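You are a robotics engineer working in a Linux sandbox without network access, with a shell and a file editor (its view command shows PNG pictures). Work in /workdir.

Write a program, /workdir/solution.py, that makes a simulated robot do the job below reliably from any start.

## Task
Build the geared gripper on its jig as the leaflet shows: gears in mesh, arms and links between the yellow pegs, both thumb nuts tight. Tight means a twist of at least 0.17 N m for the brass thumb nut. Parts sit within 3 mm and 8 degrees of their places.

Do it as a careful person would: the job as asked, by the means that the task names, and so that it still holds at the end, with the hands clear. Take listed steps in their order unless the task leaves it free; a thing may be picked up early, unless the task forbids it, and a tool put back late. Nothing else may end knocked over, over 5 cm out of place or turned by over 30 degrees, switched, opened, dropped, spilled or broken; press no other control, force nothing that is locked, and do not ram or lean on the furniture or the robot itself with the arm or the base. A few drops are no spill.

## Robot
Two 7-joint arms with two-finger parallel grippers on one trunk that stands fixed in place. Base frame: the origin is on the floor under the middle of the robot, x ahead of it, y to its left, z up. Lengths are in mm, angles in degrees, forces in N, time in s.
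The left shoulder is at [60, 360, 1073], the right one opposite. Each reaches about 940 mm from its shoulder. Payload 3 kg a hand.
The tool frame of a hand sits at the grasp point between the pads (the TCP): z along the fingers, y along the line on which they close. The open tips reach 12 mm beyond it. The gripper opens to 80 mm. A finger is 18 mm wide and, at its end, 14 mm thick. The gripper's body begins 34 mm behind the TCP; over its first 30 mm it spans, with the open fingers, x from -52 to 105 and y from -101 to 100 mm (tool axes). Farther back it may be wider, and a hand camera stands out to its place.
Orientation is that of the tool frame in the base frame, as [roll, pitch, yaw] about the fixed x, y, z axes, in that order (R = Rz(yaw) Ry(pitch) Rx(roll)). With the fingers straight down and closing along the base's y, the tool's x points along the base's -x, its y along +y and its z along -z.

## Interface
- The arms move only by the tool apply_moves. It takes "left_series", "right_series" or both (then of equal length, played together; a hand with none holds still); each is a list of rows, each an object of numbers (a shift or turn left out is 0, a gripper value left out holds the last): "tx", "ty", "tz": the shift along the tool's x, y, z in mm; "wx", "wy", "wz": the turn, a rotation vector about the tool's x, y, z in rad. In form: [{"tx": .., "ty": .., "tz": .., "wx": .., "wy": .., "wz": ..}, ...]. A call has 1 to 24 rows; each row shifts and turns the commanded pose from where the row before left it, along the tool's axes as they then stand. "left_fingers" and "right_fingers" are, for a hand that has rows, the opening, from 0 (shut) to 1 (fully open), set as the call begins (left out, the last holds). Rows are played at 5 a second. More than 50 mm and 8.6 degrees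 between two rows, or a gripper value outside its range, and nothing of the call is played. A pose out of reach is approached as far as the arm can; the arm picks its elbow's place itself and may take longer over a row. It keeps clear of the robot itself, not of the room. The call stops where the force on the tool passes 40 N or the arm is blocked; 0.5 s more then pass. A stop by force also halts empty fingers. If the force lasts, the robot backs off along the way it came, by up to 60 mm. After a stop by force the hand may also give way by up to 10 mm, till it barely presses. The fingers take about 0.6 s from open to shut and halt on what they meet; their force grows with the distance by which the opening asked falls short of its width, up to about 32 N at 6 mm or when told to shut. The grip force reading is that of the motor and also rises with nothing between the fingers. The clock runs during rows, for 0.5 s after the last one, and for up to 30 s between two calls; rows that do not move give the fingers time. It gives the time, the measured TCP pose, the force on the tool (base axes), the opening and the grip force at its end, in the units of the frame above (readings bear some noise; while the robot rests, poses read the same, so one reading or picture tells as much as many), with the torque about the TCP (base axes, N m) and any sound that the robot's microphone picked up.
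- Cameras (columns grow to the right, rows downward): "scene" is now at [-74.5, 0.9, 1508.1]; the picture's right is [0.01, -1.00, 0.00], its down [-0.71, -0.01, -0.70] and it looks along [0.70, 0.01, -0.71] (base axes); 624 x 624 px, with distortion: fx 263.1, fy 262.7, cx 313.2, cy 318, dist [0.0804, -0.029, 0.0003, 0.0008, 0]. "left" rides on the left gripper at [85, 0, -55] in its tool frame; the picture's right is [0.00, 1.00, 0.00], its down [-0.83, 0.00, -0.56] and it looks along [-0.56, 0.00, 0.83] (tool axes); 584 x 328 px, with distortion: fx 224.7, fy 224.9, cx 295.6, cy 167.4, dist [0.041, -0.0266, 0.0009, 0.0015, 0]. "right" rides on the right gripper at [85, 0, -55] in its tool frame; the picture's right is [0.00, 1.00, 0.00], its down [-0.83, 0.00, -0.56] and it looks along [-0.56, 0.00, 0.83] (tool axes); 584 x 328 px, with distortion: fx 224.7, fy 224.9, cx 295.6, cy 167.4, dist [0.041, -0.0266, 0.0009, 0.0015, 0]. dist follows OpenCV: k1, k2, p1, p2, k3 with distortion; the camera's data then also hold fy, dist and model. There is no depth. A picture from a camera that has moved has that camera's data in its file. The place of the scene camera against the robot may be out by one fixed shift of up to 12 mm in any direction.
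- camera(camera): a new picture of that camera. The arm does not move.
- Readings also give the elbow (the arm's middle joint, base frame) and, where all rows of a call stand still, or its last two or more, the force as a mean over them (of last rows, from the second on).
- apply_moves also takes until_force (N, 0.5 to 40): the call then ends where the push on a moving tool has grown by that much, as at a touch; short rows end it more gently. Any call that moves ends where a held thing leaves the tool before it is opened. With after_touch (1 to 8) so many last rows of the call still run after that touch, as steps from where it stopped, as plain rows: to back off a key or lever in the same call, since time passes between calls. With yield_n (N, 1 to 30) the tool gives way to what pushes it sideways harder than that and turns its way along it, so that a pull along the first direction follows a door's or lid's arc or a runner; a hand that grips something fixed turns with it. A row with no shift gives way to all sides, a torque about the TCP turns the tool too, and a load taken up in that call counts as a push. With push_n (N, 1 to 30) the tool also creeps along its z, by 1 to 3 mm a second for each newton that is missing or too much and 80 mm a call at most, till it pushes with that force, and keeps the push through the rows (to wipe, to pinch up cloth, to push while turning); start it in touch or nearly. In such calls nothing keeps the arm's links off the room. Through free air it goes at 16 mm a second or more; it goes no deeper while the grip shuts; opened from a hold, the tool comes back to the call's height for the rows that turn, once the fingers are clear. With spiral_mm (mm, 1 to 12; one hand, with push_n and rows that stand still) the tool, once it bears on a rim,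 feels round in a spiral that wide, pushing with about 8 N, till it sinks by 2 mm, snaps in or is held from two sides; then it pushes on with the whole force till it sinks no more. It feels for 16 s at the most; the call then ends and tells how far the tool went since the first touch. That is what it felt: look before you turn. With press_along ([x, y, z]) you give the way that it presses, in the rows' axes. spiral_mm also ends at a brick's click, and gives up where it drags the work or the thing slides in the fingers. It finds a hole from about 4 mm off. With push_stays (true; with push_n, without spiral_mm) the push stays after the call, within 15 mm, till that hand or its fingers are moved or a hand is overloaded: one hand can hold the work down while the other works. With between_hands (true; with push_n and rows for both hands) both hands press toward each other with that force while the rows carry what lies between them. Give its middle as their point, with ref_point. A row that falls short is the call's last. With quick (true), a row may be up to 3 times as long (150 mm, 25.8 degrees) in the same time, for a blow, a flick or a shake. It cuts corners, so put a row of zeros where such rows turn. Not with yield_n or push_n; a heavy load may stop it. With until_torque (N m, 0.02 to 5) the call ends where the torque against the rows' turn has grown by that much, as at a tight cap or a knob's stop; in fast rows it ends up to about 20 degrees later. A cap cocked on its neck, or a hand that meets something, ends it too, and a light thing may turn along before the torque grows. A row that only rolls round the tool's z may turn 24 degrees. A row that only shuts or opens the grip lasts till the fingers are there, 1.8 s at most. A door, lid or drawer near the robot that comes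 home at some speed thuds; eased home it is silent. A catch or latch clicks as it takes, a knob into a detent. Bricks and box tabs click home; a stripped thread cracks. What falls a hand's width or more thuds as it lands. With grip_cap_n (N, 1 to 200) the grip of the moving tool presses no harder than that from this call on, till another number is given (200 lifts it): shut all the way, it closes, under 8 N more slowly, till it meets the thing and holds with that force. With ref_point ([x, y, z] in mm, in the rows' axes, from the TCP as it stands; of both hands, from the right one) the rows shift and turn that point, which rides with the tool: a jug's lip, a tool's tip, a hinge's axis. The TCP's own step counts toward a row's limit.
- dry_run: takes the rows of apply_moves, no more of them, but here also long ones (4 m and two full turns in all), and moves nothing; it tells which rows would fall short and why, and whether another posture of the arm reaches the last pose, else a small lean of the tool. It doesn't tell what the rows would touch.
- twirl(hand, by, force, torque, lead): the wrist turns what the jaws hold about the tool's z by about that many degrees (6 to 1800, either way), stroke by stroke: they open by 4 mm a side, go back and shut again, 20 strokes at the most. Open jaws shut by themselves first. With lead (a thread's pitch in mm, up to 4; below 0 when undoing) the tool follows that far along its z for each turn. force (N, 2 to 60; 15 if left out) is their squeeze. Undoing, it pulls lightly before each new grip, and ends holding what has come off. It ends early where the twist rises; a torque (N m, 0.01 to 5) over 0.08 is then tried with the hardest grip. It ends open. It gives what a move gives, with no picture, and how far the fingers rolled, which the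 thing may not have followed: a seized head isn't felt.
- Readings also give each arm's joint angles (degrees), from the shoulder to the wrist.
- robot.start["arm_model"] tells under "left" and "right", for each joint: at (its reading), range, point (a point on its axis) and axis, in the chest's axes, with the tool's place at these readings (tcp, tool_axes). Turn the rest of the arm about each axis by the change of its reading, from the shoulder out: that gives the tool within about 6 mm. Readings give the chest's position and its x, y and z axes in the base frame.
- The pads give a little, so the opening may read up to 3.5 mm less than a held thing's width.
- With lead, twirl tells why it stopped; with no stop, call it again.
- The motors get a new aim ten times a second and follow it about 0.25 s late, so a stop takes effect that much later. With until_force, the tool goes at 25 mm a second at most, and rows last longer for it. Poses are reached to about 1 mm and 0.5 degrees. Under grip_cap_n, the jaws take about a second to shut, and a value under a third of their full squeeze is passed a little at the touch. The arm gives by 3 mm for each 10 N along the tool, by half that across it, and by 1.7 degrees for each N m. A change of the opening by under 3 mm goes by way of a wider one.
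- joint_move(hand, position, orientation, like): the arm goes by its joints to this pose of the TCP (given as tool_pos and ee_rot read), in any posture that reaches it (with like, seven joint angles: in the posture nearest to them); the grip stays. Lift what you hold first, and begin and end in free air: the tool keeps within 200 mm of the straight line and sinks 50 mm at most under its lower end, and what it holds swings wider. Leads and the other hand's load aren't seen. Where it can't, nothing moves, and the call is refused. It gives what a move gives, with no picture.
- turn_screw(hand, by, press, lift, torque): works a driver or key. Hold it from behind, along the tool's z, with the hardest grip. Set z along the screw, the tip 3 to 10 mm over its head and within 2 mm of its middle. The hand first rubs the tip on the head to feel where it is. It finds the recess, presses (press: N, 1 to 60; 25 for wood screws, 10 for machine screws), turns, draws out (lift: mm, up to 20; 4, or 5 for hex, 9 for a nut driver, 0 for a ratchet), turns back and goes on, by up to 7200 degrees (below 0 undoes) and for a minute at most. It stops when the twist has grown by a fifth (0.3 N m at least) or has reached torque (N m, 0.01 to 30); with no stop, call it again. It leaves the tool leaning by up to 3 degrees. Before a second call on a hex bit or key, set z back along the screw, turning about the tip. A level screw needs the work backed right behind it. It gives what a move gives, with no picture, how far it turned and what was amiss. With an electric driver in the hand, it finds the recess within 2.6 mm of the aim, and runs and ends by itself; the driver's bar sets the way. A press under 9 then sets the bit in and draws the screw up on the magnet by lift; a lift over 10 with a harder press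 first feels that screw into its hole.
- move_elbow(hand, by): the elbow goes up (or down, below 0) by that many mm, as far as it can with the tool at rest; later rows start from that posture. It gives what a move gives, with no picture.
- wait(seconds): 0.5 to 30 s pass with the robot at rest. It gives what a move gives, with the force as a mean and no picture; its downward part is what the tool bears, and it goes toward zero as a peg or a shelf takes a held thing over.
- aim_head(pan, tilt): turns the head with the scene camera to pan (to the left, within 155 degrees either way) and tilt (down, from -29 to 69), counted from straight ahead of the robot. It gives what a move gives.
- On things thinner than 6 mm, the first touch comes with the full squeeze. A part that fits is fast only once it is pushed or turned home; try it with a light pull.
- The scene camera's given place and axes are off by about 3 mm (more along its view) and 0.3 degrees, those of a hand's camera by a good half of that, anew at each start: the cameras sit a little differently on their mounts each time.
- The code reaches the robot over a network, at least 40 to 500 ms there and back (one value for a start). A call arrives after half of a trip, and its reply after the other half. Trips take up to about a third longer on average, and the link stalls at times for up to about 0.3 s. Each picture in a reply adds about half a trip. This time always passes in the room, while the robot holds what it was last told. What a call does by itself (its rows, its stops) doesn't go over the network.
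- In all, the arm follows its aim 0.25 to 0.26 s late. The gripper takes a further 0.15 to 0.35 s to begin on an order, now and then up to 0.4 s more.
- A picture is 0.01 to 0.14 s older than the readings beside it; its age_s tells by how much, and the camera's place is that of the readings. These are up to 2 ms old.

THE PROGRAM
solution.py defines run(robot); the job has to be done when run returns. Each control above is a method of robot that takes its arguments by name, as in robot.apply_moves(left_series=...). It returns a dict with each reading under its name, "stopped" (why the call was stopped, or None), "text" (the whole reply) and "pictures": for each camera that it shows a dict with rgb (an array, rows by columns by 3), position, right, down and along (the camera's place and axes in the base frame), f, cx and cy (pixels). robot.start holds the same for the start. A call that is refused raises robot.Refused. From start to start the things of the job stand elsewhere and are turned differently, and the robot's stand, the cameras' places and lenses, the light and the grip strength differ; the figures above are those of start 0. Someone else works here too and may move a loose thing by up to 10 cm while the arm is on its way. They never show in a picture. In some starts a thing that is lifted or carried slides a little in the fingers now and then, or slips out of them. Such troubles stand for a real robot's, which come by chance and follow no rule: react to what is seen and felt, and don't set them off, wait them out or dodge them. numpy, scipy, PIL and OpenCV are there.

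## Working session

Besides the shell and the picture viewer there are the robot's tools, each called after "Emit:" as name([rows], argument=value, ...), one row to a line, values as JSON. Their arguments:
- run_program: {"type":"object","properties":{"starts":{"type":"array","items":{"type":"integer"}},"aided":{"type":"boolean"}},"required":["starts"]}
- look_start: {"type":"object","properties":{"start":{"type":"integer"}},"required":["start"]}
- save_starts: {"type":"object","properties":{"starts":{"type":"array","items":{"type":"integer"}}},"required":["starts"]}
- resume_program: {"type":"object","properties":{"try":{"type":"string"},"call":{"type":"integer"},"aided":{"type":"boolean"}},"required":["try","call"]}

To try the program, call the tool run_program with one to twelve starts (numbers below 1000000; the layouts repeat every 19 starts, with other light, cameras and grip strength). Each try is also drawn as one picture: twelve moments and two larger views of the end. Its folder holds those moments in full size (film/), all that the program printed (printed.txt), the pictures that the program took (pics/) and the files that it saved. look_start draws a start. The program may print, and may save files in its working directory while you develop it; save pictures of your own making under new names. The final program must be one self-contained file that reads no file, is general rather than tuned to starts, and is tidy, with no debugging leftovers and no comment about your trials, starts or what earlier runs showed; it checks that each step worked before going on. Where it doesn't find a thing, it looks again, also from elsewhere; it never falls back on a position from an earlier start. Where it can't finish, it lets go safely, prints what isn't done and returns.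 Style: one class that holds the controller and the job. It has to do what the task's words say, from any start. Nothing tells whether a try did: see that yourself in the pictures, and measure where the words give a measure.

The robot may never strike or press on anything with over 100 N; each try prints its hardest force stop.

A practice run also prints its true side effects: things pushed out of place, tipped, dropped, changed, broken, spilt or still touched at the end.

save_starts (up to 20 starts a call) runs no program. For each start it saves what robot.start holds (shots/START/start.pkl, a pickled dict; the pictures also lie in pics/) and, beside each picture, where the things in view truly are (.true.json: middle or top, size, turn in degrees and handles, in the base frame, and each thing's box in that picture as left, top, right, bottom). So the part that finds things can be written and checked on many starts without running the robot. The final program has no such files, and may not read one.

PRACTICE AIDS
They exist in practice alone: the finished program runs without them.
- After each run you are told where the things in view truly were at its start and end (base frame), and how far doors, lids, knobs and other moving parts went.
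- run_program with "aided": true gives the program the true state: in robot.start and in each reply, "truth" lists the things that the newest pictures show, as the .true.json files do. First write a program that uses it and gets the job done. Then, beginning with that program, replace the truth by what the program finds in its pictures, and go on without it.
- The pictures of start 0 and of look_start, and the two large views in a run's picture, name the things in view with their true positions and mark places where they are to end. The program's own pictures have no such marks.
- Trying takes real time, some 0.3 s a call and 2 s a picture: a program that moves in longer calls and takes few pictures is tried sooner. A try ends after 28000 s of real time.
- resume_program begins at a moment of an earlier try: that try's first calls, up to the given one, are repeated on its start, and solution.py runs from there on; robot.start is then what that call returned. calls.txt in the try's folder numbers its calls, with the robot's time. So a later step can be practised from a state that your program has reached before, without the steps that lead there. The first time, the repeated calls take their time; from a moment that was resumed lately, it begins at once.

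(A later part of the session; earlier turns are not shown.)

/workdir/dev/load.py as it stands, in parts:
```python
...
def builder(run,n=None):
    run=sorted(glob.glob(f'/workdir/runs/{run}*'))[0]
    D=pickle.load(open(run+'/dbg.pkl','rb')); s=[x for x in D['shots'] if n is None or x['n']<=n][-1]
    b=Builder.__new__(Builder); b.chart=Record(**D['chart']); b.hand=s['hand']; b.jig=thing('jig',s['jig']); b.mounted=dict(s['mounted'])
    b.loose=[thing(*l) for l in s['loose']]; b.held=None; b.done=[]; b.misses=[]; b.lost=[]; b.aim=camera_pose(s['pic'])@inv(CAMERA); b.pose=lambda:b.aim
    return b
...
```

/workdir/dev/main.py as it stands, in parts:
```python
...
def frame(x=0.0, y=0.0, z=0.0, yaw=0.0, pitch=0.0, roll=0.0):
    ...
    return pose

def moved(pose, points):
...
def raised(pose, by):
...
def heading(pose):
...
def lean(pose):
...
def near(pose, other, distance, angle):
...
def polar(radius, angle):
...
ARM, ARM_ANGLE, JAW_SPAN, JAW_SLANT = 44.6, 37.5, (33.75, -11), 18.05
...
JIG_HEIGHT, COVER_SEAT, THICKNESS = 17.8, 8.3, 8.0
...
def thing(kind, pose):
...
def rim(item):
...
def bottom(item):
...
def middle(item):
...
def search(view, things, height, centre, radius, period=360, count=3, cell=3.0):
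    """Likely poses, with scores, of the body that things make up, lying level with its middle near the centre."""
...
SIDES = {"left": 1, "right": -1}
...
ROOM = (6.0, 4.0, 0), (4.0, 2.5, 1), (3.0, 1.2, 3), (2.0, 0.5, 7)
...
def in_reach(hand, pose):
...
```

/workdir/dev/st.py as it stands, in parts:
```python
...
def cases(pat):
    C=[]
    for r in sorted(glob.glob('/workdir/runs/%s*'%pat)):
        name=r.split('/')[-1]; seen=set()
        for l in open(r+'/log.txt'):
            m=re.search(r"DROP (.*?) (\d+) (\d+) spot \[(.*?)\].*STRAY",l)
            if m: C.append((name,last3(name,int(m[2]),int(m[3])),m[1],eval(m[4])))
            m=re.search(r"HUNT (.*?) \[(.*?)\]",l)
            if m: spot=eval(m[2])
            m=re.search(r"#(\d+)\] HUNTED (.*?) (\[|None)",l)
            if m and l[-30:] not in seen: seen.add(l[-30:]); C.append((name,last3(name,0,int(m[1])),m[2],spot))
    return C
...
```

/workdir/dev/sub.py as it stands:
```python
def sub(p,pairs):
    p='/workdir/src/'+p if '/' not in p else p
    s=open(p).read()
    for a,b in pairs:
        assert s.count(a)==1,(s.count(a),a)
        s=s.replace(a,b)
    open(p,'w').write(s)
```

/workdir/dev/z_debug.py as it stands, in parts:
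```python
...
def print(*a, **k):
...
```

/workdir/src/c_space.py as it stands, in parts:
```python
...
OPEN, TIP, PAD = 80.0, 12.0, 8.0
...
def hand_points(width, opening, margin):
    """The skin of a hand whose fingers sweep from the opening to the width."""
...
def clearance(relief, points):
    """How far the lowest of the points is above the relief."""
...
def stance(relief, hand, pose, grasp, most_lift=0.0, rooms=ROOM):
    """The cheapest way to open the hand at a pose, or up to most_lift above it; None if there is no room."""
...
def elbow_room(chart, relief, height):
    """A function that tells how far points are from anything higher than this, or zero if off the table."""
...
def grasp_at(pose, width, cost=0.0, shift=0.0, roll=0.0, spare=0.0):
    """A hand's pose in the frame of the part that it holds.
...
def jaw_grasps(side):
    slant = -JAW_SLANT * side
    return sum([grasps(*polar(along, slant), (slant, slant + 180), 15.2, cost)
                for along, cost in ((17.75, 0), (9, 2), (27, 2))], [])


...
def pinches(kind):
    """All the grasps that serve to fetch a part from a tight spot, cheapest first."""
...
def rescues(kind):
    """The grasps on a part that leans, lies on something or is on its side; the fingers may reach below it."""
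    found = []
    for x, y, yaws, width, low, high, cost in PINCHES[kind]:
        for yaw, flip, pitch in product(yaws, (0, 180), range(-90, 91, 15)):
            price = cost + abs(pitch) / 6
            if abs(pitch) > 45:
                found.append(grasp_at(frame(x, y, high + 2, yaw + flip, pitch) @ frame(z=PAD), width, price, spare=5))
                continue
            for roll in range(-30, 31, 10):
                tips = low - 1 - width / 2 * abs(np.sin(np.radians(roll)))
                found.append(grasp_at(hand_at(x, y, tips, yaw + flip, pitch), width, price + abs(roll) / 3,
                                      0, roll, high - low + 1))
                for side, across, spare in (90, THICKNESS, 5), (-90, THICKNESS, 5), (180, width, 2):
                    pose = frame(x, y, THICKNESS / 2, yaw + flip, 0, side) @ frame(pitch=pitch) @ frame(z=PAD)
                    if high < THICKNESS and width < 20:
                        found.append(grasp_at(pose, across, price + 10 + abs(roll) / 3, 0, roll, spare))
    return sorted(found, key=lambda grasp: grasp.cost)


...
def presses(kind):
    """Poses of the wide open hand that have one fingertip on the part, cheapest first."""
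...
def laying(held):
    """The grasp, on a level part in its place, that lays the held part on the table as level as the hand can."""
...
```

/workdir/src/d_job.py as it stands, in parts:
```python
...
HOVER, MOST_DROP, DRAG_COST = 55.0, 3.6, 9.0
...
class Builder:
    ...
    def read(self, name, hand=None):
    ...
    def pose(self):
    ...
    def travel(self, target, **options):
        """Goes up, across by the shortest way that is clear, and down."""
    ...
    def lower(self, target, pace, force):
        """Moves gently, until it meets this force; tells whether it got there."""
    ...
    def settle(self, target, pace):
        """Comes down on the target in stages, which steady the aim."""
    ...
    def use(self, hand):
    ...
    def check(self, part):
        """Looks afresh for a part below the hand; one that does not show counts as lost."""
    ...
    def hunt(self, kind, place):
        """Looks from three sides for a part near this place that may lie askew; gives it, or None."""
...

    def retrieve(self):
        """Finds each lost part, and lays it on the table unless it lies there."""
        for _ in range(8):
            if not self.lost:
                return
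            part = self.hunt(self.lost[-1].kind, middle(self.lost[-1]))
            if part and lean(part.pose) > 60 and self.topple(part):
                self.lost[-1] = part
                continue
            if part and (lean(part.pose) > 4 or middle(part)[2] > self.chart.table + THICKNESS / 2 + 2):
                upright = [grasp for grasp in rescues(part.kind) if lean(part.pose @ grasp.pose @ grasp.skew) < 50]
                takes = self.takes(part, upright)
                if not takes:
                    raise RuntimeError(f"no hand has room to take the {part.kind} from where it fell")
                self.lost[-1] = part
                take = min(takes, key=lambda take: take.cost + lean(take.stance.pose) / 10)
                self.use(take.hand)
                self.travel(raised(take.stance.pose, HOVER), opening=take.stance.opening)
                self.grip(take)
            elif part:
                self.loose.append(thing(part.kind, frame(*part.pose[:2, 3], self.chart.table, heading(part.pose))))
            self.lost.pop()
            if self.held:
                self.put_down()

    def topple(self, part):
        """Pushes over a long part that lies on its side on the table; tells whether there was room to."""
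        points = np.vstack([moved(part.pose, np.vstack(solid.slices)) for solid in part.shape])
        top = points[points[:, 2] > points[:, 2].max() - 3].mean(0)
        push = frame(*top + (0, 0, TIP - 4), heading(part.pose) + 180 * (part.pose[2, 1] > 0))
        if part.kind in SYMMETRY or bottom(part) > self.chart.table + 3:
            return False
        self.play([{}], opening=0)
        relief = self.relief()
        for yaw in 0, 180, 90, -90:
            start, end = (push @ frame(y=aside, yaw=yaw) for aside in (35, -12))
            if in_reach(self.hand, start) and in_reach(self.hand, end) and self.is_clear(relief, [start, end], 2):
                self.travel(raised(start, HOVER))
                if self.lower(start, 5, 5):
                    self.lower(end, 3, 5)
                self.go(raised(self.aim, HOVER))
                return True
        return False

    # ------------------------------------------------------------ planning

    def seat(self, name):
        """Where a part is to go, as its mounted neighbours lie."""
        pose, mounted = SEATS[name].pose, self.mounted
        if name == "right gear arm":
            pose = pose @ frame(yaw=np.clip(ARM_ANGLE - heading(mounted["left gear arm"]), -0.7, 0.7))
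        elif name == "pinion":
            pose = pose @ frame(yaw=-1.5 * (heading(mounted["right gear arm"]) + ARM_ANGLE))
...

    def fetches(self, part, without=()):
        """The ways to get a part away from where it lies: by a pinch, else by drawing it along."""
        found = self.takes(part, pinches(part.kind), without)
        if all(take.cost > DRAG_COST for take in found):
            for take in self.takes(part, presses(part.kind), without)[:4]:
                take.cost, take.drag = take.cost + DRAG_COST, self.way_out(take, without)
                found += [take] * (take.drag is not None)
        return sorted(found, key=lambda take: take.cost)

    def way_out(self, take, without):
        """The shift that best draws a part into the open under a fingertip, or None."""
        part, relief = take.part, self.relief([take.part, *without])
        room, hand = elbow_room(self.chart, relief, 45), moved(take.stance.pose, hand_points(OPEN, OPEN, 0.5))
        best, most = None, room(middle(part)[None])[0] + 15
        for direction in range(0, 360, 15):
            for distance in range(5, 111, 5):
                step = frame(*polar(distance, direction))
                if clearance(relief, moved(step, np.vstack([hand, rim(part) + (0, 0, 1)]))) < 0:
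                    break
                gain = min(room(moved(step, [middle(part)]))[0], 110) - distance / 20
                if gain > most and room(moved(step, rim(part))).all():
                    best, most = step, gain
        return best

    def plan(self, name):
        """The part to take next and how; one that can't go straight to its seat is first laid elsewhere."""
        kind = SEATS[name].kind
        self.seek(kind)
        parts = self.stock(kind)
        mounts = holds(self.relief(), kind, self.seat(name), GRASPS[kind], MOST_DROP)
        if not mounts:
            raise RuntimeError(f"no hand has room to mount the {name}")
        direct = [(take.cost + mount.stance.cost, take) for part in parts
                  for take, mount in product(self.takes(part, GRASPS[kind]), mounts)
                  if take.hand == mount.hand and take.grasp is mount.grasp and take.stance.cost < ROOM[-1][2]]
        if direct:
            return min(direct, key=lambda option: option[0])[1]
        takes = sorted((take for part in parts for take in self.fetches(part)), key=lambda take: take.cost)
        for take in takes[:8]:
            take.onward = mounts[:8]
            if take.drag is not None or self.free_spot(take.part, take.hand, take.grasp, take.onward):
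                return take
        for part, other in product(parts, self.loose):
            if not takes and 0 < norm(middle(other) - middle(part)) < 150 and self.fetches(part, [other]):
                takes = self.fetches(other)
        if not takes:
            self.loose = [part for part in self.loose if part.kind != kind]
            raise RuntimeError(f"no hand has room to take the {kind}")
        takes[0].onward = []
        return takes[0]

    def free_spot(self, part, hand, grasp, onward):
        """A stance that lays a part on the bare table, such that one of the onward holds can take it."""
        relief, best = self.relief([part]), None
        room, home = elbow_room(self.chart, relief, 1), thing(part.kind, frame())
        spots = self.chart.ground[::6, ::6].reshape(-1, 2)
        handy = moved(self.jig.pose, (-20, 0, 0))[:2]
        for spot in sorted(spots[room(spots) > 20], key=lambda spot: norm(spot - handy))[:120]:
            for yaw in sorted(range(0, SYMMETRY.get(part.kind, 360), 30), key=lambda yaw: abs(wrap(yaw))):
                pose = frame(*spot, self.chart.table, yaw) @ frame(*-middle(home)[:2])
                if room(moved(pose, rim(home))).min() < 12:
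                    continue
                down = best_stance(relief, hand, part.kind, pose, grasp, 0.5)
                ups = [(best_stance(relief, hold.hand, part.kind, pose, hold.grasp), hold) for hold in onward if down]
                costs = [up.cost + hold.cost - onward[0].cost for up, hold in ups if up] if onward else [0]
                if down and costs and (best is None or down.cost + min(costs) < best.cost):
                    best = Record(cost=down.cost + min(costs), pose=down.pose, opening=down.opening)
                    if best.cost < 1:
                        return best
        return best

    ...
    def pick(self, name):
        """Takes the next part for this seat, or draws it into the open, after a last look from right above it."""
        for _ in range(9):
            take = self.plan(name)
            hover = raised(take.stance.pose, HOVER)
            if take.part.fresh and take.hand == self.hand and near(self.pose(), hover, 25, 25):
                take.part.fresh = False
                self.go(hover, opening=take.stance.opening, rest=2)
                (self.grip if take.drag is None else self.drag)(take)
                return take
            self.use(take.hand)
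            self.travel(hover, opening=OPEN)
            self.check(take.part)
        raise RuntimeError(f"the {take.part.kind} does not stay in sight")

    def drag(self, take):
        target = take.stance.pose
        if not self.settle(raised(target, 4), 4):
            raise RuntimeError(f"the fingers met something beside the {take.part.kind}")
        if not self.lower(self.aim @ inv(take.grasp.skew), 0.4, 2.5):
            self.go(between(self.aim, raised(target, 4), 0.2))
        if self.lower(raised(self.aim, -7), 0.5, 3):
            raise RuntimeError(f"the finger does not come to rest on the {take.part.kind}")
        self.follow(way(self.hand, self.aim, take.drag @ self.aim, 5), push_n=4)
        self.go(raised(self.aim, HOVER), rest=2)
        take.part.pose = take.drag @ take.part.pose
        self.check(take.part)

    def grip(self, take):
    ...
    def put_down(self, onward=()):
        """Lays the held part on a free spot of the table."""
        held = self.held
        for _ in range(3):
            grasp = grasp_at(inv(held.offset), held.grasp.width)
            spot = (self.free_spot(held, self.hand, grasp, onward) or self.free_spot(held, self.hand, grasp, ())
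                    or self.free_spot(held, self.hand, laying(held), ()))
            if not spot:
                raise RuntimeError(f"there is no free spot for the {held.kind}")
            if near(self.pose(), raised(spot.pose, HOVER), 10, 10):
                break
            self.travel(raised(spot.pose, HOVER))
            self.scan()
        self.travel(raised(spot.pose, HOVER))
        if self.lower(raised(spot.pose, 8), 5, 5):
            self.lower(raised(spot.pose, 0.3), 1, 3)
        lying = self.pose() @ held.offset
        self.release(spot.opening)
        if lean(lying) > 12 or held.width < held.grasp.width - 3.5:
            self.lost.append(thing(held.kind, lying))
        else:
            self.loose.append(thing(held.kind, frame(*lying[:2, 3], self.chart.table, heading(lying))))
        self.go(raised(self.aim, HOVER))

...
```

```bash
cd /workdir; cp -r src src_024; cd dev; cat > e.py <<'EOF'
from sub import sub
sub('c_space.py',[
('''    slant = -JAW_SLANT * side
    return [(*polar(along, slant), [slant], 15.2, 2.5, 4, 0) for along in (3, 18, 32)] \\
        + [(72, -27.7 * side, [0], 13.0, 10, 16, 0), (72, -27.7 * side, [90], 21.8, 10, 16, 0)]
''','''    slant, on_block = -JAW_SLANT * side, ((0, 13.0, 0), (90, 21.8, 0), (90 - 22 * side, 25.0, 3))
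    return [(*polar(along, slant), [slant], 15.2, 2.5, 4, 0) for along in (3, 18, 32)] \\
        + [(72, -27.7 * side, [yaw], width, 10, 16, cost) for yaw, width, cost in on_block]
'''),
('''                found.append(grasp_at(frame(x, y, high + 2, yaw + flip, pitch) @ frame(z=PAD), width, price, spare=5))
                continue
            for roll in range(-30, 31, 10):
''','''                pose = frame(x, y, high + 4, yaw + flip, pitch) @ frame(z=PAD - 3)
                found.append(grasp_at(pose, width, price, spare=5))
                continue
            for roll in range(-30, 31, 10) if width < 30 else (-8, 0, 8):
'''),
('price + 10 + abs(roll) / 3','price + 25 + abs(roll) / 3'),
])
s=open('/workdir/src/d_job.py').read()
a=s.index('    def retrieve(self):'); b=s.index('    # ------------------------------------------------------------ planning')
s=s[:a]+'''    def retrieve(self):
        """Finds each lost part, and sees to it that it lies flat on the table."""
        for _ in range(8):
            if not self.lost:
                return
            part = self.hunt(self.lost[-1].kind, middle(self.lost[-1]))
            if part and (lean(part.pose) > 4 or self.perch(part) > 2):
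                self.lost[-1] = part
                self.rescue(part)
                continue
            self.lost.pop()
            if part:
                self.loose.append(thing(part.kind, frame(*part.pose[:2, 3], self.chart.table, heading(part.pose))))
        raise RuntimeError("a part that fell does not come to lie flat")

    def rescue(self, part):
        """Lays a lost part down anew, or draws it off what it leans on."""
        takes = self.takes(part, [grasp for grasp in rescues(part.kind) if lean(part.pose @ grasp.pose @ grasp.skew) < 50])
        if all(take.cost > DRAG_COST for take in takes) and bottom(part) < self.chart.table + 3 and lean(part.pose) < 35:
            takes += self.drags(part)
        if not takes:
            raise RuntimeError(f"no hand has room to take the {part.kind} from where it fell")
        take = min(takes, key=lambda take: take.cost + lean(take.stance.pose) / 10)
        self.use(take.hand)
        self.travel(raised(take.stance.pose, HOVER), opening=take.stance.opening)
        if take.drag is None:
            self.grip(take)
            self.lost.pop()
            self.put_down()
        else:
            self.drag(take)

    def perch(self, part):
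        """How much higher a part's middle is than if it lay flat on the table."""
        return middle(part)[2] - self.chart.table - THICKNESS / 2

'''+s[b:]
a=s.index('    def fetches(self'); b=s.index('    def plan(self, name):')
s=s[:a]+'''    def fetches(self, part, without=()):
        """The ways to get a part away from where it lies: by a pinch, else by drawing it along."""
        found = self.takes(part, pinches(part.kind), without)
        if all(take.cost > DRAG_COST for take in found):
            found += self.drags(part, without)
        return sorted(found, key=lambda take: take.cost)

    def drags(self, part, without=()):
        """The ways to draw a part into the open under a fingertip."""
        found = []
        for take in self.takes(part, presses(part.kind), without)[:24]:
            if len(found) < 4:
                take.cost, take.drag = take.cost + DRAG_COST, self.way_out(take, without)
                found += [take] * (take.drag is not None)
        return found

    def way_out(self, take, without):
        """The shift that best gets a part away from its neighbours and from high things, or None."""
        part, relief = take.part, self.relief([take.part, *without])
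        from_high, from_any = (elbow_room(self.chart, relief, height) for height in (45, 3))
        edge, hand = rim(part), moved(raised(take.stance.pose, -self.perch(part)), hand_points(OPEN, OPEN, 0.5))

        def freedom(step):
            return min(from_high(moved(step, [middle(part)]))[0], 110) + min(from_any(moved(step, edge)).min(), 32)

        best, most = None, freedom(frame()) + 15
        for direction in range(0, 360, 15):
            for distance in range(5, 111, 5):
                step = frame(*polar(distance, direction))
                if clearance(relief, moved(step, np.vstack([hand, edge + (0, 0, 2)]))) < 0:
                    break
                if freedom(step) - distance / 20 > most and from_high(moved(step, edge)).all():
                    best, most = step, freedom(step) - distance / 20
        return best

'''+s[b:]
open('/workdir/src/d_job.py','w').write(s)
sub('d_job.py',[
('''                (self.grip if take.drag is None else self.drag)(take)
                return take
''','''                if take.drag is None:
                    self.grip(take)
                else:
                    self.drag(take)
                    self.check(take.part)
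                return take
'''),
('''        target = take.stance.pose
        if not self.settle(raised(target, 4), 4):
''','''        target = take.stance.pose
        self.misses.append(target)
        if not self.settle(raised(target, 4), 4):
'''),
('if self.lower(raised(self.aim, -7), 0.5, 3):','if self.lower(raised(self.aim, -7 - self.perch(take.part)), 0.5, 3):'),
('take.drag @ self.aim, 5), push_n=4)','take.drag @ self.aim, 2.5), push_n=4)'),
('''        take.part.pose = take.drag @ take.part.pose
        self.check(take.part)
''','''        take.part.pose = take.drag @ take.part.pose
'''),
])
EOF
python e.py; cat pl.py; cat > rs.py <<'EOF'
from st import *
def vec(p): return np.r_[p[:3, 3], Rotation.from_matrix(p[:3, :3]).as_euler('xyz', degrees=True)[::-1]].round(0).tolist()
def one(a):
    run,n,kind,v=a; b=builder(run,n); b.setbacks=0; part=thing(kind,frame(*v)); b.lost=[part]; out=[]
    b.use=lambda h:setattr(b,'hand',h); b.travel=lambda *a,**k:None
    def grip(t):
        out.append(f'GRIP {t.hand} c{t.cost:.0f} w{t.grasp.width} g{vec(t.grasp.pose)} at {vec(t.stance.pose)} o{t.stance.opening:.0f}')
        b.held=Record(kind=kind,width=t.grasp.width,grasp=t.grasp,offset=inv(t.grasp.pose))
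    def put():
        h=b.held; s=b.free_spot(h,b.hand,t_(h),()) or b.free_spot(h,b.hand,laying(h),())
        out.append('NO SPOT' if not s else f'lay lean {lean(s.pose@h.offset):.0f} drop {bottom(thing(kind,s.pose@h.offset))-b.chart.table:.0f} hand {vec(s.pose)}')
    t_=lambda h:grasp_at(inv(h.offset),h.grasp.width)
    b.grip=grip; b.put_down=put; b.drag=lambda t:out.append(f'DRAG {t.hand} c{t.cost:.0f} at {vec(t.stance.pose)} by {t.drag[:2,3].round()}')
    t0=time.time()
    try: b.rescue(part)
    except RuntimeError as e: out.append('FAIL')
    return f'{run} {n} {kind} lean {lean(part.pose):.0f} {time.time()-t0:.0f}s '+' '.join(out)
C=[];seen=[]
for r in sorted(sum([glob.glob('/workdir/runs/%s*'%p) for p in sys.argv[1].split(',')],[])):
    for l in open(r+'/log.txt'):
        m=re.search(r"#(\d+)\] HUNTED (.*?) (\[.*?\])",l)
        if m:
            v=eval(m[3]); P=frame(*v)
            if (lean(P)>4 or v[2]>743) and not any(k==m[2] and q==r and near(P,o,8,15) for q,k,o in seen) and sum(q==r for q,_,_ in seen)<6: seen.append((r,m[2],P)); C.append((r.split('/')[-1],int(m[1]),m[2],v))
for s in Pool(2).imap(one,[c for c in C if len(sys.argv)<3 or re.search(sys.argv[2],c[2])]): print(s,flush=True)
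EOF
python rs.py 023,024
```

```text
from load import *
import json,copy
NAMES=('gear arm','straight link','left jaw','right jaw','drive pinion','cover plate','brass thumb nut')
def layout(i):
    th={}
    for c in ['scene','left','right']:
        for t in json.load(open(f'/workdir/shots/{i}/pics/000_{c}.true.json'))['things']: th[(t['name'],tuple(t['centre']))]=t
    T=list(th.values()); g=lambda n:[t['centre'] for t in T if t['name']==n]
    J=g('gripper jig')[0][:2] if g('gripper jig') else np.add(g('ink pad')[0][:2],(67,440))
    return np.array(J,float),[tpose(t) for t in T if t['name'] in NAMES]
B0=builder('015_start9'); rechart(B0,'015_start9'); J0=np.array([667.,40])
def make(J,parts):
    b=Builder.__new__(Builder); d=J-J0; b.chart=copy.deepcopy(B0.chart); b.chart.ground=b.chart.ground+d; b.chart.jig=b.chart.jig+(*d,0); b.chart.table=740.
    b.jig=thing('jig',frame(J[0]-35,J[1],757.8)); b.mounted={}; b.loose=parts; b.held=None; b.misses=[]; b.lost=[]; b.hand='right'; b.aim=frame(*J,900); b.pose=lambda:b.aim; b.seek=lambda k:None
    return b
def sim(b):
    out=[]
    for name in SEATS:
        if not any(p.kind==SEATS[name].kind for p in b.loose): b.mounted[name]=SEATS[name].pose; out.append('?'); continue
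        tag=''
        for k in range(5):
            t0=time.process_time()
            try: take=b.plan(name)
            except RuntimeError as e:
                P=[p for p in b.loose if p.kind==SEATS[name].kind]
                tag+=f'FAIL[{e} {[(middle(p)[:2].round().tolist(),round(heading(p.pose))) for p in P]}]'; b.loose.remove(P[0]); break
            dt=time.process_time()-t0
            if dt>8: tag+='(%.0fs)'%dt
            b.hand=take.hand; b.aim=take.stance.pose; b.loose=[p for p in b.loose if p is not take.part]
            tag+=take.hand[0]+'%.0f'%take.cost
            if take.onward is not None:
                d=inv(take.part.pose@take.grasp.pose)@take.stance.pose; e=Rotation.from_matrix(take.stance.pose[:3,:3]).as_euler('xyz',degrees=True)
                tag+='{%s w%.0f o%.0f p%.0f r%.0f}'%(take.part.kind,take.grasp.width,take.stance.opening,e[1],e[0])
            if take.onward is None:
                if take.part.kind=='nut': tag+='s%d'%len(b.strokes(name))
                break
            if take.drag is not None:
                b.loose.append(thing(take.part.kind,take.drag@take.part.pose)); tag+='DRAG%s'%take.drag[:2,3].round(); continue
            sp=b.free_spot(take.part,take.hand,take.grasp,take.onward) or b.free_spot(take.part,take.hand,take.grasp,())
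            if not sp: tag+='NOSPOT'; break
            b.loose.append(thing(take.part.kind,sp.pose@inv(take.grasp.pose))); tag+='>'
        else: tag+='LOOP'
        b.mounted[name]=SEATS[name].pose; out.append(tag)
    return out
if __name__=='__main__':
    from multiprocessing import Pool
    def one(i):
        J,P=layout(i); return f'{i} {J} '+' '.join(sim(make(J,P)))
    with Pool(2) as p:
        for r in p.imap(one,[int(a) for a in sys.argv[1:]] or range(19)): print(r,flush=True)Traceback (most recent call last):
  File "/workdir/dev/rs.py", line 23, in <module>
    v=eval(m[3]); P=frame(*v)
  File "<string>", line 1
    [([640.0, 58.0, 786.0]
     ^
SyntaxError: '(' was never closed
```

```bash
cd /workdir/dev; sed -i 's/HUNTED (.\*?) (\\\[.\*?\\\])"/HUNTED ([a-z ]*?) (\\[.*?\\])"/' rs.py; grep -n HUNTED rs.py; python rs.py 023,024
```

```text
21:        m=re.search(r"#(\d+)\] HUNTED ([a-z ]*?) (\[.*?\])",l)
023_start1 261 right jaw lean 39 1s GRIP right c14 w21.8 g[72.0, 16.0, 26.0, -90.0, 45.0, 0.0] at [702.0, 53.0, 789.0, -36.0, 6.0, 1.0] o34 lay lean 0 drop 0 hand [539.0, 64.0, 766.0, 150.0, 45.0, -0.0]
023_start1 329 cover lean 174 0s FAIL
023_start1 375 cover lean 6 0s GRIP right c1 w59.2 g[-36.0, 0.0, 14.0, 0.0, 0.0, 0.0] at [605.0, 55.0, 797.0, 5.0, 2.0, -6.0] o71 lay lean 0 drop 0 hand [543.0, 143.0, 753.0, 0.0, 0.0, 0.0]
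023_start1 414 cover lean 151 0s FAIL
023_start1 425 cover lean 151 0s FAIL
023_start11 254 right jaw lean 90 2s GRIP right c32 w8.0 g[0.0, 9.0, 4.0, 18.0, 0.0, -90.0] at [746.0, -67.0, 783.0, 101.0, 2.0, -10.0] o16 lay lean 70 drop 0 hand [592.0, 12.0, 762.0, 67.0, 5.0, -20.0]
023_start11 277 right jaw lean 90 1s GRIP right c29 w8.0 g[0.0, 9.0, 4.0, 18.0, 0.0, -90.0] at [603.0, 4.0, 756.0, 72.0, 2.0, 0.0] o14 lay lean 70 drop 0 hand [593.0, 13.0, 768.0, 67.0, 10.0, -20.0]
023_start11 397 right jaw lean 90 1s GRIP right c26 w8.0 g[0.0, 9.0, 4.0, 18.0, 0.0, -90.0] at [593.0, 10.0, 756.0, 63.0, 2.0, 0.0] o20 lay lean 70 drop 0 hand [593.0, 13.0, 768.0, 67.0, 10.0, -20.0]
023_start14 318 cover lean 1 0s GRIP left c1 w59.2 g[-36.0, 0.0, 14.0, 0.0, 0.0, 0.0] at [645.0, -68.0, 797.0, 162.0, 0.0, 1.0] o71 lay lean 0 drop 0 hand [544.0, -174.0, 753.0, 0.0, 0.0, 0.0]
023_start16 439 right jaw lean 90 1s GRIP right c36 w8.0 g[4.0, -11.0, 5.0, 3.0, 0.0, 90.0] at [674.0, -121.0, 788.0, 58.0, -12.0, 10.0] o22 lay lean 70 drop 0 hand [546.0, -40.0, 782.0, 61.0, 0.0, 20.0]
023_start16 548 cover lean 14 0s GRIP left c1 w59.2 g[-18.0, 0.0, 14.0, 0.0, 0.0, 0.0] at [625.0, -30.0, 788.0, 7.0, -9.0, -11.0] o71 lay lean 0 drop 0 hand [564.0, -174.0, 754.0, 0.0, 0.0, 0.0]
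023_start16 588 cover lean 7 0s GRIP left c1 w59.2 g[-36.0, 0.0, 14.0, 0.0, 0.0, 0.0] at [645.0, -74.0, 793.0, 149.0, -5.0, 5.0] o71 lay lean 0 drop 0 hand [546.0, -174.0, 754.0, 0.0, 0.0, 0.0]
023_start16 616 cover lean 10 1s GRIP left c5 w59.2 g[-36.0, 0.0, 10.0, 0.0, 0.0, 0.0] at [611.0, 59.0, 755.0, -149.0, 0.0, 2.0] o69 lay lean 5 drop 0 hand [546.0, -174.0, 756.0, 0.0, 5.0, 0.0]
023_start5 276 right jaw lean 16 0s GRIP right c1 w13.0 g[72.0, 28.0, 21.0, 0.0, 0.0, 0.0] at [608.0, -67.0, 779.0, 96.0, -16.0, -4.0] o25 lay lean 0 drop 0 hand [542.0, -42.0, 760.0, 90.0, 0.0, 0.0]
023_start5 394 cover lean 10 0s GRIP right c1 w59.2 g[-36.0, 0.0, 14.0, 0.0, 0.0, 0.0] at [599.0, -4.0, 797.0, -5.0, 9.0, -5.0] o71 lay lean 0 drop 0 hand [545.0, -124.0, 753.0, 0.0, 0.0, 0.0]
023_start5 435 cover lean 16 0s GRIP right c2 w59.2 g[-36.0, 0.0, 14.0, 0.0, 0.0, 0.0] at [594.0, 52.0, 775.0, -141.0, 13.0, 10.0] o67 lay lean 0 drop 0 hand [545.0, -124.0, 753.0, 0.0, 0.0, 0.0]
023_start5 504 nut lean 1 2s GRIP left c2 w25.0 g[0.0, 0.0, 15.0, 0.0, 0.0, 0.0] at [651.0, 14.0, 788.0, -72.0, -1.0, 0.0] o37 lay lean 0 drop 0 hand [556.0, -4.0, 754.0, 0.0, 0.0, 0.0]
023_start5 650 nut lean 10 2s GRIP left c6 w25.0 g[-0.0, -1.0, 17.0, 180.0, 0.0, 0.0] at [613.0, 39.0, 775.0, -77.0, -7.0, 8.0] o33 lay lean 0 drop 0 hand [557.0, -4.0, 757.0, -0.0, 0.0, 0.0]
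023_start8 257 right jaw lean 111 1s GRIP right c37 w8.0 g[3.0, -9.0, 4.0, 3.0, 0.0, 90.0] at [684.0, -0.0, 782.0, 37.0, -0.0, -11.0] o16 lay lean 70 drop 0 hand [544.0, 11.0, 779.0, 61.0, 0.0, 20.0]
023_start8 268 right jaw lean 121 1s GRIP right c26 w8.0 g[0.0, 9.0, 4.0, -162.0, 0.0, 90.0] at [637.0, -39.0, 793.0, -144.0, -12.0, -32.0] o20 lay lean 70 drop -0 hand [634.0, -115.0, 768.0, -23.0, -10.0, 20.0]
023_start8 287 right jaw lean 127 1s GRIP right c33 w8.0 g[20.0, -2.0, 4.0, -162.0, 0.0, -90.0] at [689.0, 1.0, 785.0, 40.0, 4.0, 17.0] o25 lay lean 70 drop 0 hand [550.0, -53.0, 762.0, 96.0, -0.0, -20.0]
023_start8 338 right jaw lean 140 1s GRIP left c36 w15.2 g[3.0, 1.0, -4.0, 18.0, 0.0, 180.0] at [633.0, -36.0, 790.0, 39.0, 4.0, -10.0] o35 lay lean 132 drop -0 hand [536.0, 37.0, 817.0, 34.0, 45.0, -20.0]
024_start1 265 right jaw lean 91 1s GRIP right c30 w8.0 g[-2.0, 9.0, 4.0, 33.0, 0.0, -90.0] at [683.0, -21.0, 789.0, 71.0, -3.0, 1.0] o20 lay lean 70 drop 0 hand [538.0, 63.0, 775.0, 73.0, 0.0, -20.0]
024_start1 289 right jaw lean 90 1s GRIP right c26 w8.0 g[0.0, 9.0, 4.0, 18.0, 0.0, -90.0] at [538.0, 62.0, 756.0, 64.0, 2.0, -0.0] o20 lay lean 70 drop 0 hand [538.0, 64.0, 768.0, 67.0, 10.0, -20.0]
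024_start1 416 cover lean 17 0s GRIP left c5 w59.2 g[31.0, -0.0, 16.0, 0.0, -15.0, 0.0] at [641.0, 143.0, 763.0, 58.0, -2.0, -11.0] o71 lay lean 0 drop 0 hand [547.0, 143.0, 755.0, 180.0, -15.0, 0.0]
024_start1 474 cover lean 23 1s DRAG left c10 at [628.0, 89.0, 783.0, 33.0, 13.0, -19.0] by [-13.  48.]
024_start1 493 cover lean 90 0s FAIL
024_start1 507 cover lean 23 1s DRAG left c10 at [640.0, 92.0, 782.0, 40.0, 15.0, -17.0] by [-42.  42.]
024_start11 277 right jaw lean 23 0s GRIP right c2 w13.0 g[72.0, 28.0, 21.0, 180.0, 0.0, 0.0] at [730.0, -113.0, 763.0, 61.0, -21.0, 9.0] o25 lay lean 0 drop 0 hand [580.0, -40.0, 761.0, 60.0, 0.0, 0.0]
024_start11 347 cover lean 22 0s GRIP left c1 w59.2 g[-36.0, 0.0, 14.0, 0.0, 0.0, 0.0] at [653.0, 31.0, 783.0, -23.0, -8.0, -21.0] o71 lay lean 0 drop 0 hand [598.0, 92.0, 753.0, 0.0, 0.0, 0.0]
024_start11 385 cover lean 20 1s DRAG left c10 at [658.0, 34.0, 783.0, 0.0, -0.0, -20.0] by [25. 43.]
024_start14 232 right jaw lean 90 1s FAIL
024_start18 295 right jaw lean 1 1s GRIP left c5 w13.0 g[72.0, 28.0, 22.0, 0.0, 0.0, 0.0] at [697.0, -75.0, 779.0, -30.0, -0.0, -1.0] o19 lay lean 0 drop 0 hand [568.0, -110.0, 761.0, -90.0, 0.0, 0.0]
024_start18 359 cover lean 19 1s DRAG left c10 at [680.0, 37.0, 782.0, 16.0, 5.0, -18.0] by [-25.  25.]
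024_start21 269 right jaw lean 99 1s GRIP right c34 w8.0 g[20.0, -3.0, 4.0, 18.0, 0.0, 90.0] at [686.0, -5.0, 784.0, 56.0, 1.0, -9.0] o12 lay lean 70 drop -0 hand [558.0, -43.0, 762.0, -24.0, -0.0, 20.0]
024_start21 293 right jaw lean 89 1s GRIP right c26 w8.0 g[5.0, -7.0, 4.0, -162.0, 0.0, -90.0] at [546.0, -32.0, 755.0, 158.0, 6.0, -1.0] o20 lay lean 70 drop 0 hand [567.0, 131.0, 761.0, 66.0, -0.0, -20.0]
024_start21 318 right jaw lean 88 1s GRIP right c27 w8.0 g[5.0, -7.0, 4.0, -162.0, 0.0, -90.0] at [576.0, 129.0, 755.0, 65.0, 6.0, -2.0] o16 lay lean 70 drop 0 hand [567.0, 131.0, 761.0, 66.0, -0.0, -20.0]
024_start21 1141 right jaw lean 91 1s GRIP left c26 w8.0 g[5.0, -7.0, 4.0, -162.0, 0.0, -90.0] at [573.0, 137.0, 755.0, 71.0, 7.0, 1.0] o20 lay lean 70 drop 0 hand [567.0, 131.0, 761.0, 66.0, -0.0, -20.0]
024_start21 1590 right jaw lean 91 1s GRIP left c26 w8.0 g[5.0, -7.0, 4.0, 18.0, 0.0, 90.0] at [566.0, 144.0, 754.0, -96.0, -5.0, -1.0] o20 lay lean 70 drop 0 hand [567.0, 131.0, 761.0, -114.0, 0.0, 20.0]
024_start21 1887 right jaw lean 91 1s GRIP left c26 w8.0 g[5.0, -7.0, 4.0, -162.0, 0.0, -90.0] at [598.0, 147.0, 754.0, 57.0, 3.0, 1.0] o20 lay lean 70 drop 0 hand [567.0, 131.0, 761.0, 66.0, -0.0, -20.0]
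024_start23 371 right jaw lean 48 0s GRIP left c6 w21.8 g[72.0, 34.0, 23.0, -90.0, -30.0, 0.0] at [739.0, 94.0, 794.0, 35.0, 18.0, -8.0] o34 lay lean 0 drop 0 hand [632.0, 138.0, 762.0, -30.0, -30.0, -0.0]
024_start23 477 cover lean 20 1s DRAG left c9 at [680.0, -2.0, 776.0, 43.0, -17.0, -10.0] by [ -0. -85.]
024_start23 496 cover lean 90 0s FAIL
```

```bash
cd /workdir/dev; cat > t1.py <<'EOF'
from load import *
def vec(p): return np.r_[p[:3, 3], Rotation.from_matrix(p[:3, :3]).as_euler('xyz', degrees=True)[::-1]].round(0).tolist()
for run,n,v in (('024_start21',318,[573.82, 132.96, 746.31, -116.3, -23.72, -87.34]),('024_start14',232,[640.1, -130.67, 748.41, -12.87, 20.6, 89.65])):
  b=builder(run,n); part=thing('right jaw',frame(*v)); R=b.relief(); print(b.chart.table,b.jig.pose[:3,3])
  for g in rescues('right jaw'):
    P=part.pose@g.pose@g.skew
    if g.width==25 and lean(P)<35:
        print(vec(g.pose),vec(P),'c%.0f'%g.cost,g.spare,[in_reach(h,P) for h in SIDES],[round(-clearance(R,moved(P,hand_points(25,25+2*r[0],r[1]))),1) for r in ROOM])
EOF
python t1.py
```

```text
739.2821983959078 [631.99  39.53 757.08]
[74.0, 24.0, 22.0, 112.0, -60.0, 0.0] [561.0, 54.0, 755.0, -26.0, 28.0, -2.0] c13 5 [np.True_, np.True_] [np.float64(20.1), np.float64(19.3), np.float64(18.7), np.float64(15.8)]
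[74.0, 24.0, 22.0, -68.0, 60.0, -0.0] [561.0, 54.0, 755.0, 154.0, -28.0, 2.0] c13 5 [np.True_, np.True_] [np.float64(35.3), np.float64(34.7), np.float64(34.1), np.float64(26.0)]
[74.0, 23.0, 21.0, 112.0, -75.0, 0.0] [560.0, 54.0, 756.0, -26.0, 13.0, -2.0] c16 5 [np.True_, np.True_] [np.float64(17.6), np.float64(17.2), np.float64(16.9), np.float64(16.7)]
[74.0, 23.0, 21.0, -68.0, 75.0, 0.0] [560.0, 54.0, 756.0, 154.0, -13.0, 2.0] c16 5 [np.True_, np.True_] [np.float64(17.6), np.float64(17.2), np.float64(16.9), np.float64(16.7)]
[74.0, 23.0, 20.0, 0.0, -90.0, 112.0] [559.0, 55.0, 756.0, -25.0, -2.0, -2.0] c18 5 [np.True_, np.True_] [np.float64(14.8), np.float64(14.6), np.float64(14.5), np.float64(14.5)]
[74.0, 23.0, 20.0, 0.0, 90.0, 68.0] [559.0, 55.0, 756.0, 155.0, 2.0, 2.0] c18 5 [np.True_, np.True_] [np.float64(14.8), np.float64(14.6), np.float64(14.5), np.float64(14.5)]
739.7585134540889 [632.29 -59.94 757.56]
[70.0, 32.0, 22.0, 112.0, 60.0, -0.0] [710.0, -170.0, 753.0, 78.0, -30.0, -2.0] c13 5 [np.False_, np.True_] [np.float64(68.2), np.float64(59.4), np.float64(55.8), np.float64(56.1)]
[70.0, 32.0, 22.0, -68.0, -60.0, 0.0] [710.0, -170.0, 753.0, -102.0, 30.0, 2.0] c13 5 [np.False_, np.False_] [np.float64(68.2), np.float64(59.4), np.float64(55.8), np.float64(56.1)]
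[70.0, 32.0, 21.0, 112.0, 75.0, -0.0] [711.0, -168.0, 754.0, 78.0, -15.0, -1.0] c16 5 [np.False_, np.True_] [np.float64(80.0), np.float64(69.1), np.float64(67.4), np.float64(67.6)]
[70.0, 32.0, 21.0, -68.0, -75.0, -0.0] [711.0, -168.0, 754.0, -102.0, 15.0, 1.0] c16 5 [np.False_, np.False_] [np.float64(80.0), np.float64(69.1), np.float64(67.4), np.float64(67.6)]
[70.0, 32.0, 20.0, 0.0, 90.0, -112.0] [711.0, -167.0, 754.0, 77.0, 0.0, -1.0] c18 5 [np.False_, np.True_] [np.float64(85.5), np.float64(85.5), np.float64(72.2), np.float64(72.3)]
[70.0, 32.0, 20.0, 0.0, -90.0, -68.0] [711.0, -167.0, 754.0, -103.0, -0.0, 1.0] c18 5 [np.False_, np.False_] [np.float64(85.5), np.float64(85.5), np.float64(72.2), np.float64(72.3)]<sys>:0: UserWarning: Gimbal lock detected. Setting third angle to zero since it is not possible to uniquely determine all angles.
```

```bash
cd /workdir/dev; cat > e.py <<'EOF'
from sub import sub
sub('c_space.py',[
('''for along in (3, 18, 32)] \\
        + [(72,''','''for along in (3, 18, 32)] \\
        + [(50, -17.3 * side, [-21.2 * side], 12.6, 2.5, 4, 3)] \\
        + [(72,'''),
])
sub('d_job.py',[
('def free_spot(self, part, hand, grasp, onward):','def free_spot(self, part, hand, grasp, onward=(), margin=12):'),
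('spots[room(spots) > 20]','spots[room(spots) > margin + 8]'),
('rim(home))).min() < 12:','rim(home))).min() < margin:'),
('''            spot = (self.free_spot(held, self.hand, grasp, onward) or self.free_spot(held, self.hand, grasp, ())
                    or self.free_spot(held, self.hand, laying(held), ()))
''','''            options = (grasp, onward), (grasp, ()), (laying(held), (), 36), (laying(held), ())
            spot = next(filter(None, (self.free_spot(held, self.hand, *option) for option in options)), None)
'''),
])
EOF
python e.py; sed -i 's/or b.free_spot(h,b.hand,laying(h),())/or b.free_spot(h,b.hand,laying(h),(),36) or b.free_spot(h,b.hand,laying(h),())/' rs.py
cat >> rs.py <<'EOF'
EOF
python - <<'EOF'
s=open('rs.py').read()
s=s.replace("hand {vec(s.pose)}')\n","hand {vec(s.pose)}')\n        if s and lean(s.pose@h.offset)>55 and len(out)<5 and lean(part.pose)<120:\n            P=s.pose@h.offset; e=Rotation.from_matrix(part.pose[:3,:3]).as_euler('xyz',degrees=True); Q=frame(*P[:2,3],0,heading(P),20.5 if e[0]>0 else -24,90*np.sign(e[0])); Q[2,3]+=b.chart.table-bottom(thing(kind,Q)); b.held=None; b.lost=[thing(kind,Q)]; out.append('\\n      =>'); b.rescue(b.lost[0])\n")
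open('rs.py','w').write(s)
EOF
python rs.py 023,024 jaw 2>&1 | grep -v Gimbal
```

```text
023_start1 261 right jaw lean 39 1s GRIP right c14 w21.8 g[72.0, 16.0, 26.0, -90.0, 45.0, 0.0] at [702.0, 53.0, 789.0, -36.0, 6.0, 1.0] o34 lay lean 0 drop 0 hand [539.0, 64.0, 766.0, 150.0, 45.0, -0.0]
  self.grip(take)
023_start11 254 right jaw lean 90 2s GRIP right c32 w8.0 g[0.0, 9.0, 4.0, 18.0, 0.0, -90.0] at [746.0, -67.0, 783.0, 101.0, 2.0, -10.0] o16 lay lean 70 drop 0 hand [568.0, 12.0, 762.0, 67.0, 5.0, -20.0] 
      => GRIP right c19 w25.0 g[70.0, 32.0, 20.0, 0.0, 90.0, -112.0] at [622.0, 66.0, 755.0, 150.0, 0.0, -2.0] o37 lay lean 45 drop 0 hand [601.0, 78.0, 767.0, 162.0, 45.0, -5.0]
  self.grip(take)
023_start11 277 right jaw lean 90 2s GRIP right c29 w8.0 g[0.0, 9.0, 4.0, 18.0, 0.0, -90.0] at [603.0, 4.0, 756.0, 72.0, 2.0, 0.0] o14 lay lean 70 drop 0 hand [569.0, 13.0, 768.0, 67.0, 10.0, -20.0] 
      => GRIP right c19 w25.0 g[70.0, 32.0, 20.0, 0.0, 90.0, -112.0] at [622.0, 66.0, 755.0, 150.0, 0.0, -2.0] o37 lay lean 45 drop 0 hand [601.0, 78.0, 767.0, 162.0, 45.0, -5.0]
023_start11 397 right jaw lean 90 1s GRIP right c26 w8.0 g[0.0, 9.0, 4.0, 18.0, 0.0, -90.0] at [593.0, 10.0, 756.0, 63.0, 2.0, 0.0] o20 lay lean 70 drop 0 hand [569.0, 13.0, 768.0, 67.0, 10.0, -20.0] 
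      => GRIP right c19 w25.0 g[70.0, 32.0, 20.0, 0.0, 90.0, -112.0] at [622.0, 66.0, 755.0, 150.0, 0.0, -2.0] o37 lay lean 45 drop 0 hand [601.0, 78.0, 767.0, 162.0, 45.0, -5.0]
023_start16 439 right jaw lean 90 2s GRIP right c32 w8.0 g[53.0, 10.0, 4.0, 21.0, 0.0, 90.0] at [700.0, -75.0, 780.0, 58.0, 6.0, 0.0] o14 lay lean 70 drop 0 hand [615.0, -181.0, 763.0, -22.0, -5.0, 20.0] 
      => GRIP right c17 w25.0 g[74.0, 23.0, 21.0, 112.0, -75.0, 0.0] at [644.0, -182.0, 757.0, 59.0, 15.0, -2.0] o37 lay lean 40 drop 0 hand [532.0, -43.0, 771.0, -10.0, -35.0, -5.0]
023_start5 276 right jaw lean 16 1s GRIP right c1 w13.0 g[72.0, 28.0, 21.0, 0.0, 0.0, 0.0] at [608.0, -67.0, 779.0, 96.0, -16.0, -4.0] o25 lay lean 0 drop 0 hand [542.0, -42.0, 760.0, 90.0, 0.0, 0.0]
023_start8 257 right jaw lean 111 3s GRIP right c37 w8.0 g[3.0, -9.0, 4.0, 3.0, 0.0, 90.0] at [684.0, -0.0, 782.0, 37.0, -0.0, -11.0] o16 lay lean 70 drop 0 hand [569.0, -112.0, 779.0, -29.0, 0.0, 20.0] 
      => GRIP right c17 w25.0 g[74.0, 23.0, 21.0, 112.0, -75.0, 0.0] at [643.0, -131.0, 757.0, 59.0, 15.0, -2.0] o37 lay lean 40 drop 0 hand [640.0, -123.0, 771.0, 80.0, -35.0, -5.0]
023_start8 268 right jaw lean 121 1s GRIP right c26 w8.0 g[0.0, 9.0, 4.0, -162.0, 0.0, 90.0] at [637.0, -39.0, 793.0, -144.0, -12.0, -32.0] o20 lay lean 70 drop -0 hand [634.0, -139.0, 768.0, -23.0, -10.0, 20.0]
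023_start8 287 right jaw lean 127 1s GRIP right c33 w8.0 g[20.0, -2.0, 4.0, -162.0, 0.0, -90.0] at [689.0, 1.0, 785.0, 40.0, 4.0, 17.0] o25 lay lean 70 drop 0 hand [582.0, -117.0, 761.0, 156.0, -0.0, -20.0]
023_start8 338 right jaw lean 140 1s GRIP left c36 w15.2 g[3.0, 1.0, -4.0, 18.0, 0.0, 180.0] at [633.0, -36.0, 790.0, 39.0, 4.0, -10.0] o35 lay lean 132 drop -0 hand [612.0, -142.0, 817.0, 124.0, 45.0, -20.0]
024_start1 265 right jaw lean 91 3s GRIP right c30 w8.0 g[-2.0, 9.0, 4.0, 33.0, 0.0, -90.0] at [683.0, -21.0, 789.0, 71.0, -3.0, 1.0] o20 lay lean 70 drop 0 hand [611.0, -89.0, 775.0, 163.0, 0.0, -20.0] 
      => GRIP right c19 w25.0 g[70.0, 32.0, 20.0, 0.0, -90.0, -68.0] at [557.0, -35.0, 754.0, 60.0, 0.0, 1.0] o37 lay lean 55 drop 0 hand [549.0, -54.0, 777.0, 64.0, -35.0, 15.0]
024_start1 289 right jaw lean 90 1s GRIP right c26 w8.0 g[0.0, 9.0, 4.0, 18.0, 0.0, -90.0] at [538.0, 62.0, 756.0, 64.0, 2.0, -0.0] o20 lay lean 70 drop 0 hand [610.0, -89.0, 768.0, 157.0, 10.0, -20.0] 
      => GRIP right c19 w25.0 g[70.0, 32.0, 20.0, 0.0, -90.0, -68.0] at [557.0, -36.0, 754.0, 60.0, 0.0, 1.0] o37 lay lean 55 drop 0 hand [549.0, -54.0, 777.0, 64.0, -35.0, 15.0]
024_start11 277 right jaw lean 23 0s GRIP right c2 w13.0 g[72.0, 28.0, 21.0, 180.0, 0.0, 0.0] at [730.0, -113.0, 763.0, 61.0, -21.0, 9.0] o25 lay lean 0 drop 0 hand [580.0, -40.0, 761.0, 60.0, 0.0, 0.0]
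024_start14 232 right jaw lean 90 1s FAIL
024_start18 295 right jaw lean 1 1s GRIP left c5 w13.0 g[72.0, 28.0, 22.0, 0.0, 0.0, 0.0] at [697.0, -75.0, 779.0, -30.0, -0.0, -1.0] o19 lay lean 0 drop 0 hand [568.0, -110.0, 761.0, -90.0, 0.0, 0.0]
024_start21 269 right jaw lean 99 2s GRIP right c30 w8.0 g[53.0, 10.0, 4.0, 21.0, 0.0, 90.0] at [706.0, 25.0, 781.0, 55.0, 4.0, -9.0] o16 lay lean 70 drop 0 hand [590.0, -80.0, 762.0, -22.0, -5.0, 20.0] 
      => GRIP right c17 w25.0 g[74.0, 23.0, 21.0, 112.0, -75.0, 0.0] at [619.0, -81.0, 756.0, 59.0, 15.0, -2.0] o37 lay lean 40 drop 0 hand [616.0, -73.0, 770.0, 80.0, -35.0, -5.0]
024_start21 293 right jaw lean 89 3s GRIP right c26 w8.0 g[5.0, -7.0, 4.0, -162.0, 0.0, -90.0] at [546.0, -32.0, 755.0, 158.0, 6.0, -1.0] o20 lay lean 70 drop 0 hand [544.0, -60.0, 761.0, 156.0, -0.0, -20.0] 
      => GRIP right c17 w25.0 g[74.0, 23.0, 21.0, 112.0, -75.0, 0.0] at [618.0, -80.0, 756.0, 59.0, 15.0, -2.0] o37 lay lean 40 drop 0 hand [616.0, -73.0, 770.0, 80.0, -35.0, -5.0]
024_start21 318 right jaw lean 88 2s GRIP right c27 w8.0 g[5.0, -7.0, 4.0, -162.0, 0.0, -90.0] at [576.0, 129.0, 755.0, 65.0, 6.0, -2.0] o16 lay lean 70 drop 0 hand [544.0, -60.0, 761.0, 156.0, -0.0, -20.0] 
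      => GRIP right c17 w25.0 g[74.0, 23.0, 21.0, 112.0, -75.0, 0.0] at [618.0, -80.0, 756.0, 59.0, 15.0, -2.0] o37 lay lean 40 drop 0 hand [616.0, -73.0, 770.0, 80.0, -35.0, -5.0]
024_start21 1141 right jaw lean 91 3s GRIP left c26 w8.0 g[5.0, -7.0, 4.0, -162.0, 0.0, -90.0] at [573.0, 137.0, 755.0, 71.0, 7.0, 1.0] o20 lay lean 70 drop 0 hand [544.0, -60.0, 761.0, 156.0, -0.0, -20.0] 
      => GRIP left c17 w25.0 g[74.0, 23.0, 21.0, 112.0, -75.0, 0.0] at [618.0, -80.0, 756.0, 59.0, 15.0, -2.0] o37 lay lean 40 drop 0 hand [537.0, 112.0, 770.0, -40.0, -35.0, -5.0]
024_start21 1590 right jaw lean 91 2s GRIP left c26 w8.0 g[5.0, -7.0, 4.0, 18.0, 0.0, 90.0] at [566.0, 144.0, 754.0, -96.0, -5.0, -1.0] o20 lay lean 70 drop 0 hand [544.0, -60.0, 761.0, -24.0, -0.0, 20.0] 
      => GRIP left c17 w25.0 g[74.0, 23.0, 21.0, 112.0, -75.0, 0.0] at [618.0, -80.0, 756.0, 59.0, 15.0, -2.0] o37 lay lean 40 drop 0 hand [537.0, 112.0, 770.0, -40.0, -35.0, -5.0]
024_start21 1887 right jaw lean 91 2s GRIP left c26 w8.0 g[5.0, -7.0, 4.0, -162.0, 0.0, -90.0] at [598.0, 147.0, 754.0, 57.0, 3.0, 1.0] o20 lay lean 70 drop 0 hand [544.0, -60.0, 761.0, 156.0, -0.0, -20.0] 
      => GRIP left c17 w25.0 g[74.0, 23.0, 21.0, 112.0, -75.0, 0.0] at [618.0, -80.0, 756.0, 59.0, 15.0, -2.0] o37 lay lean 40 drop 0 hand [537.0, 112.0, 770.0, -40.0, -35.0, -5.0]
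024_start23 371 right jaw lean 48 0s GRIP left c6 w21.8 g[72.0, 34.0, 23.0, -90.0, -30.0, 0.0] at [739.0, 94.0, 794.0, 35.0, 18.0, -8.0] o34 lay lean 0 drop 0 hand [632.0, 138.0, 762.0, -30.0, -30.0, -0.0]
```

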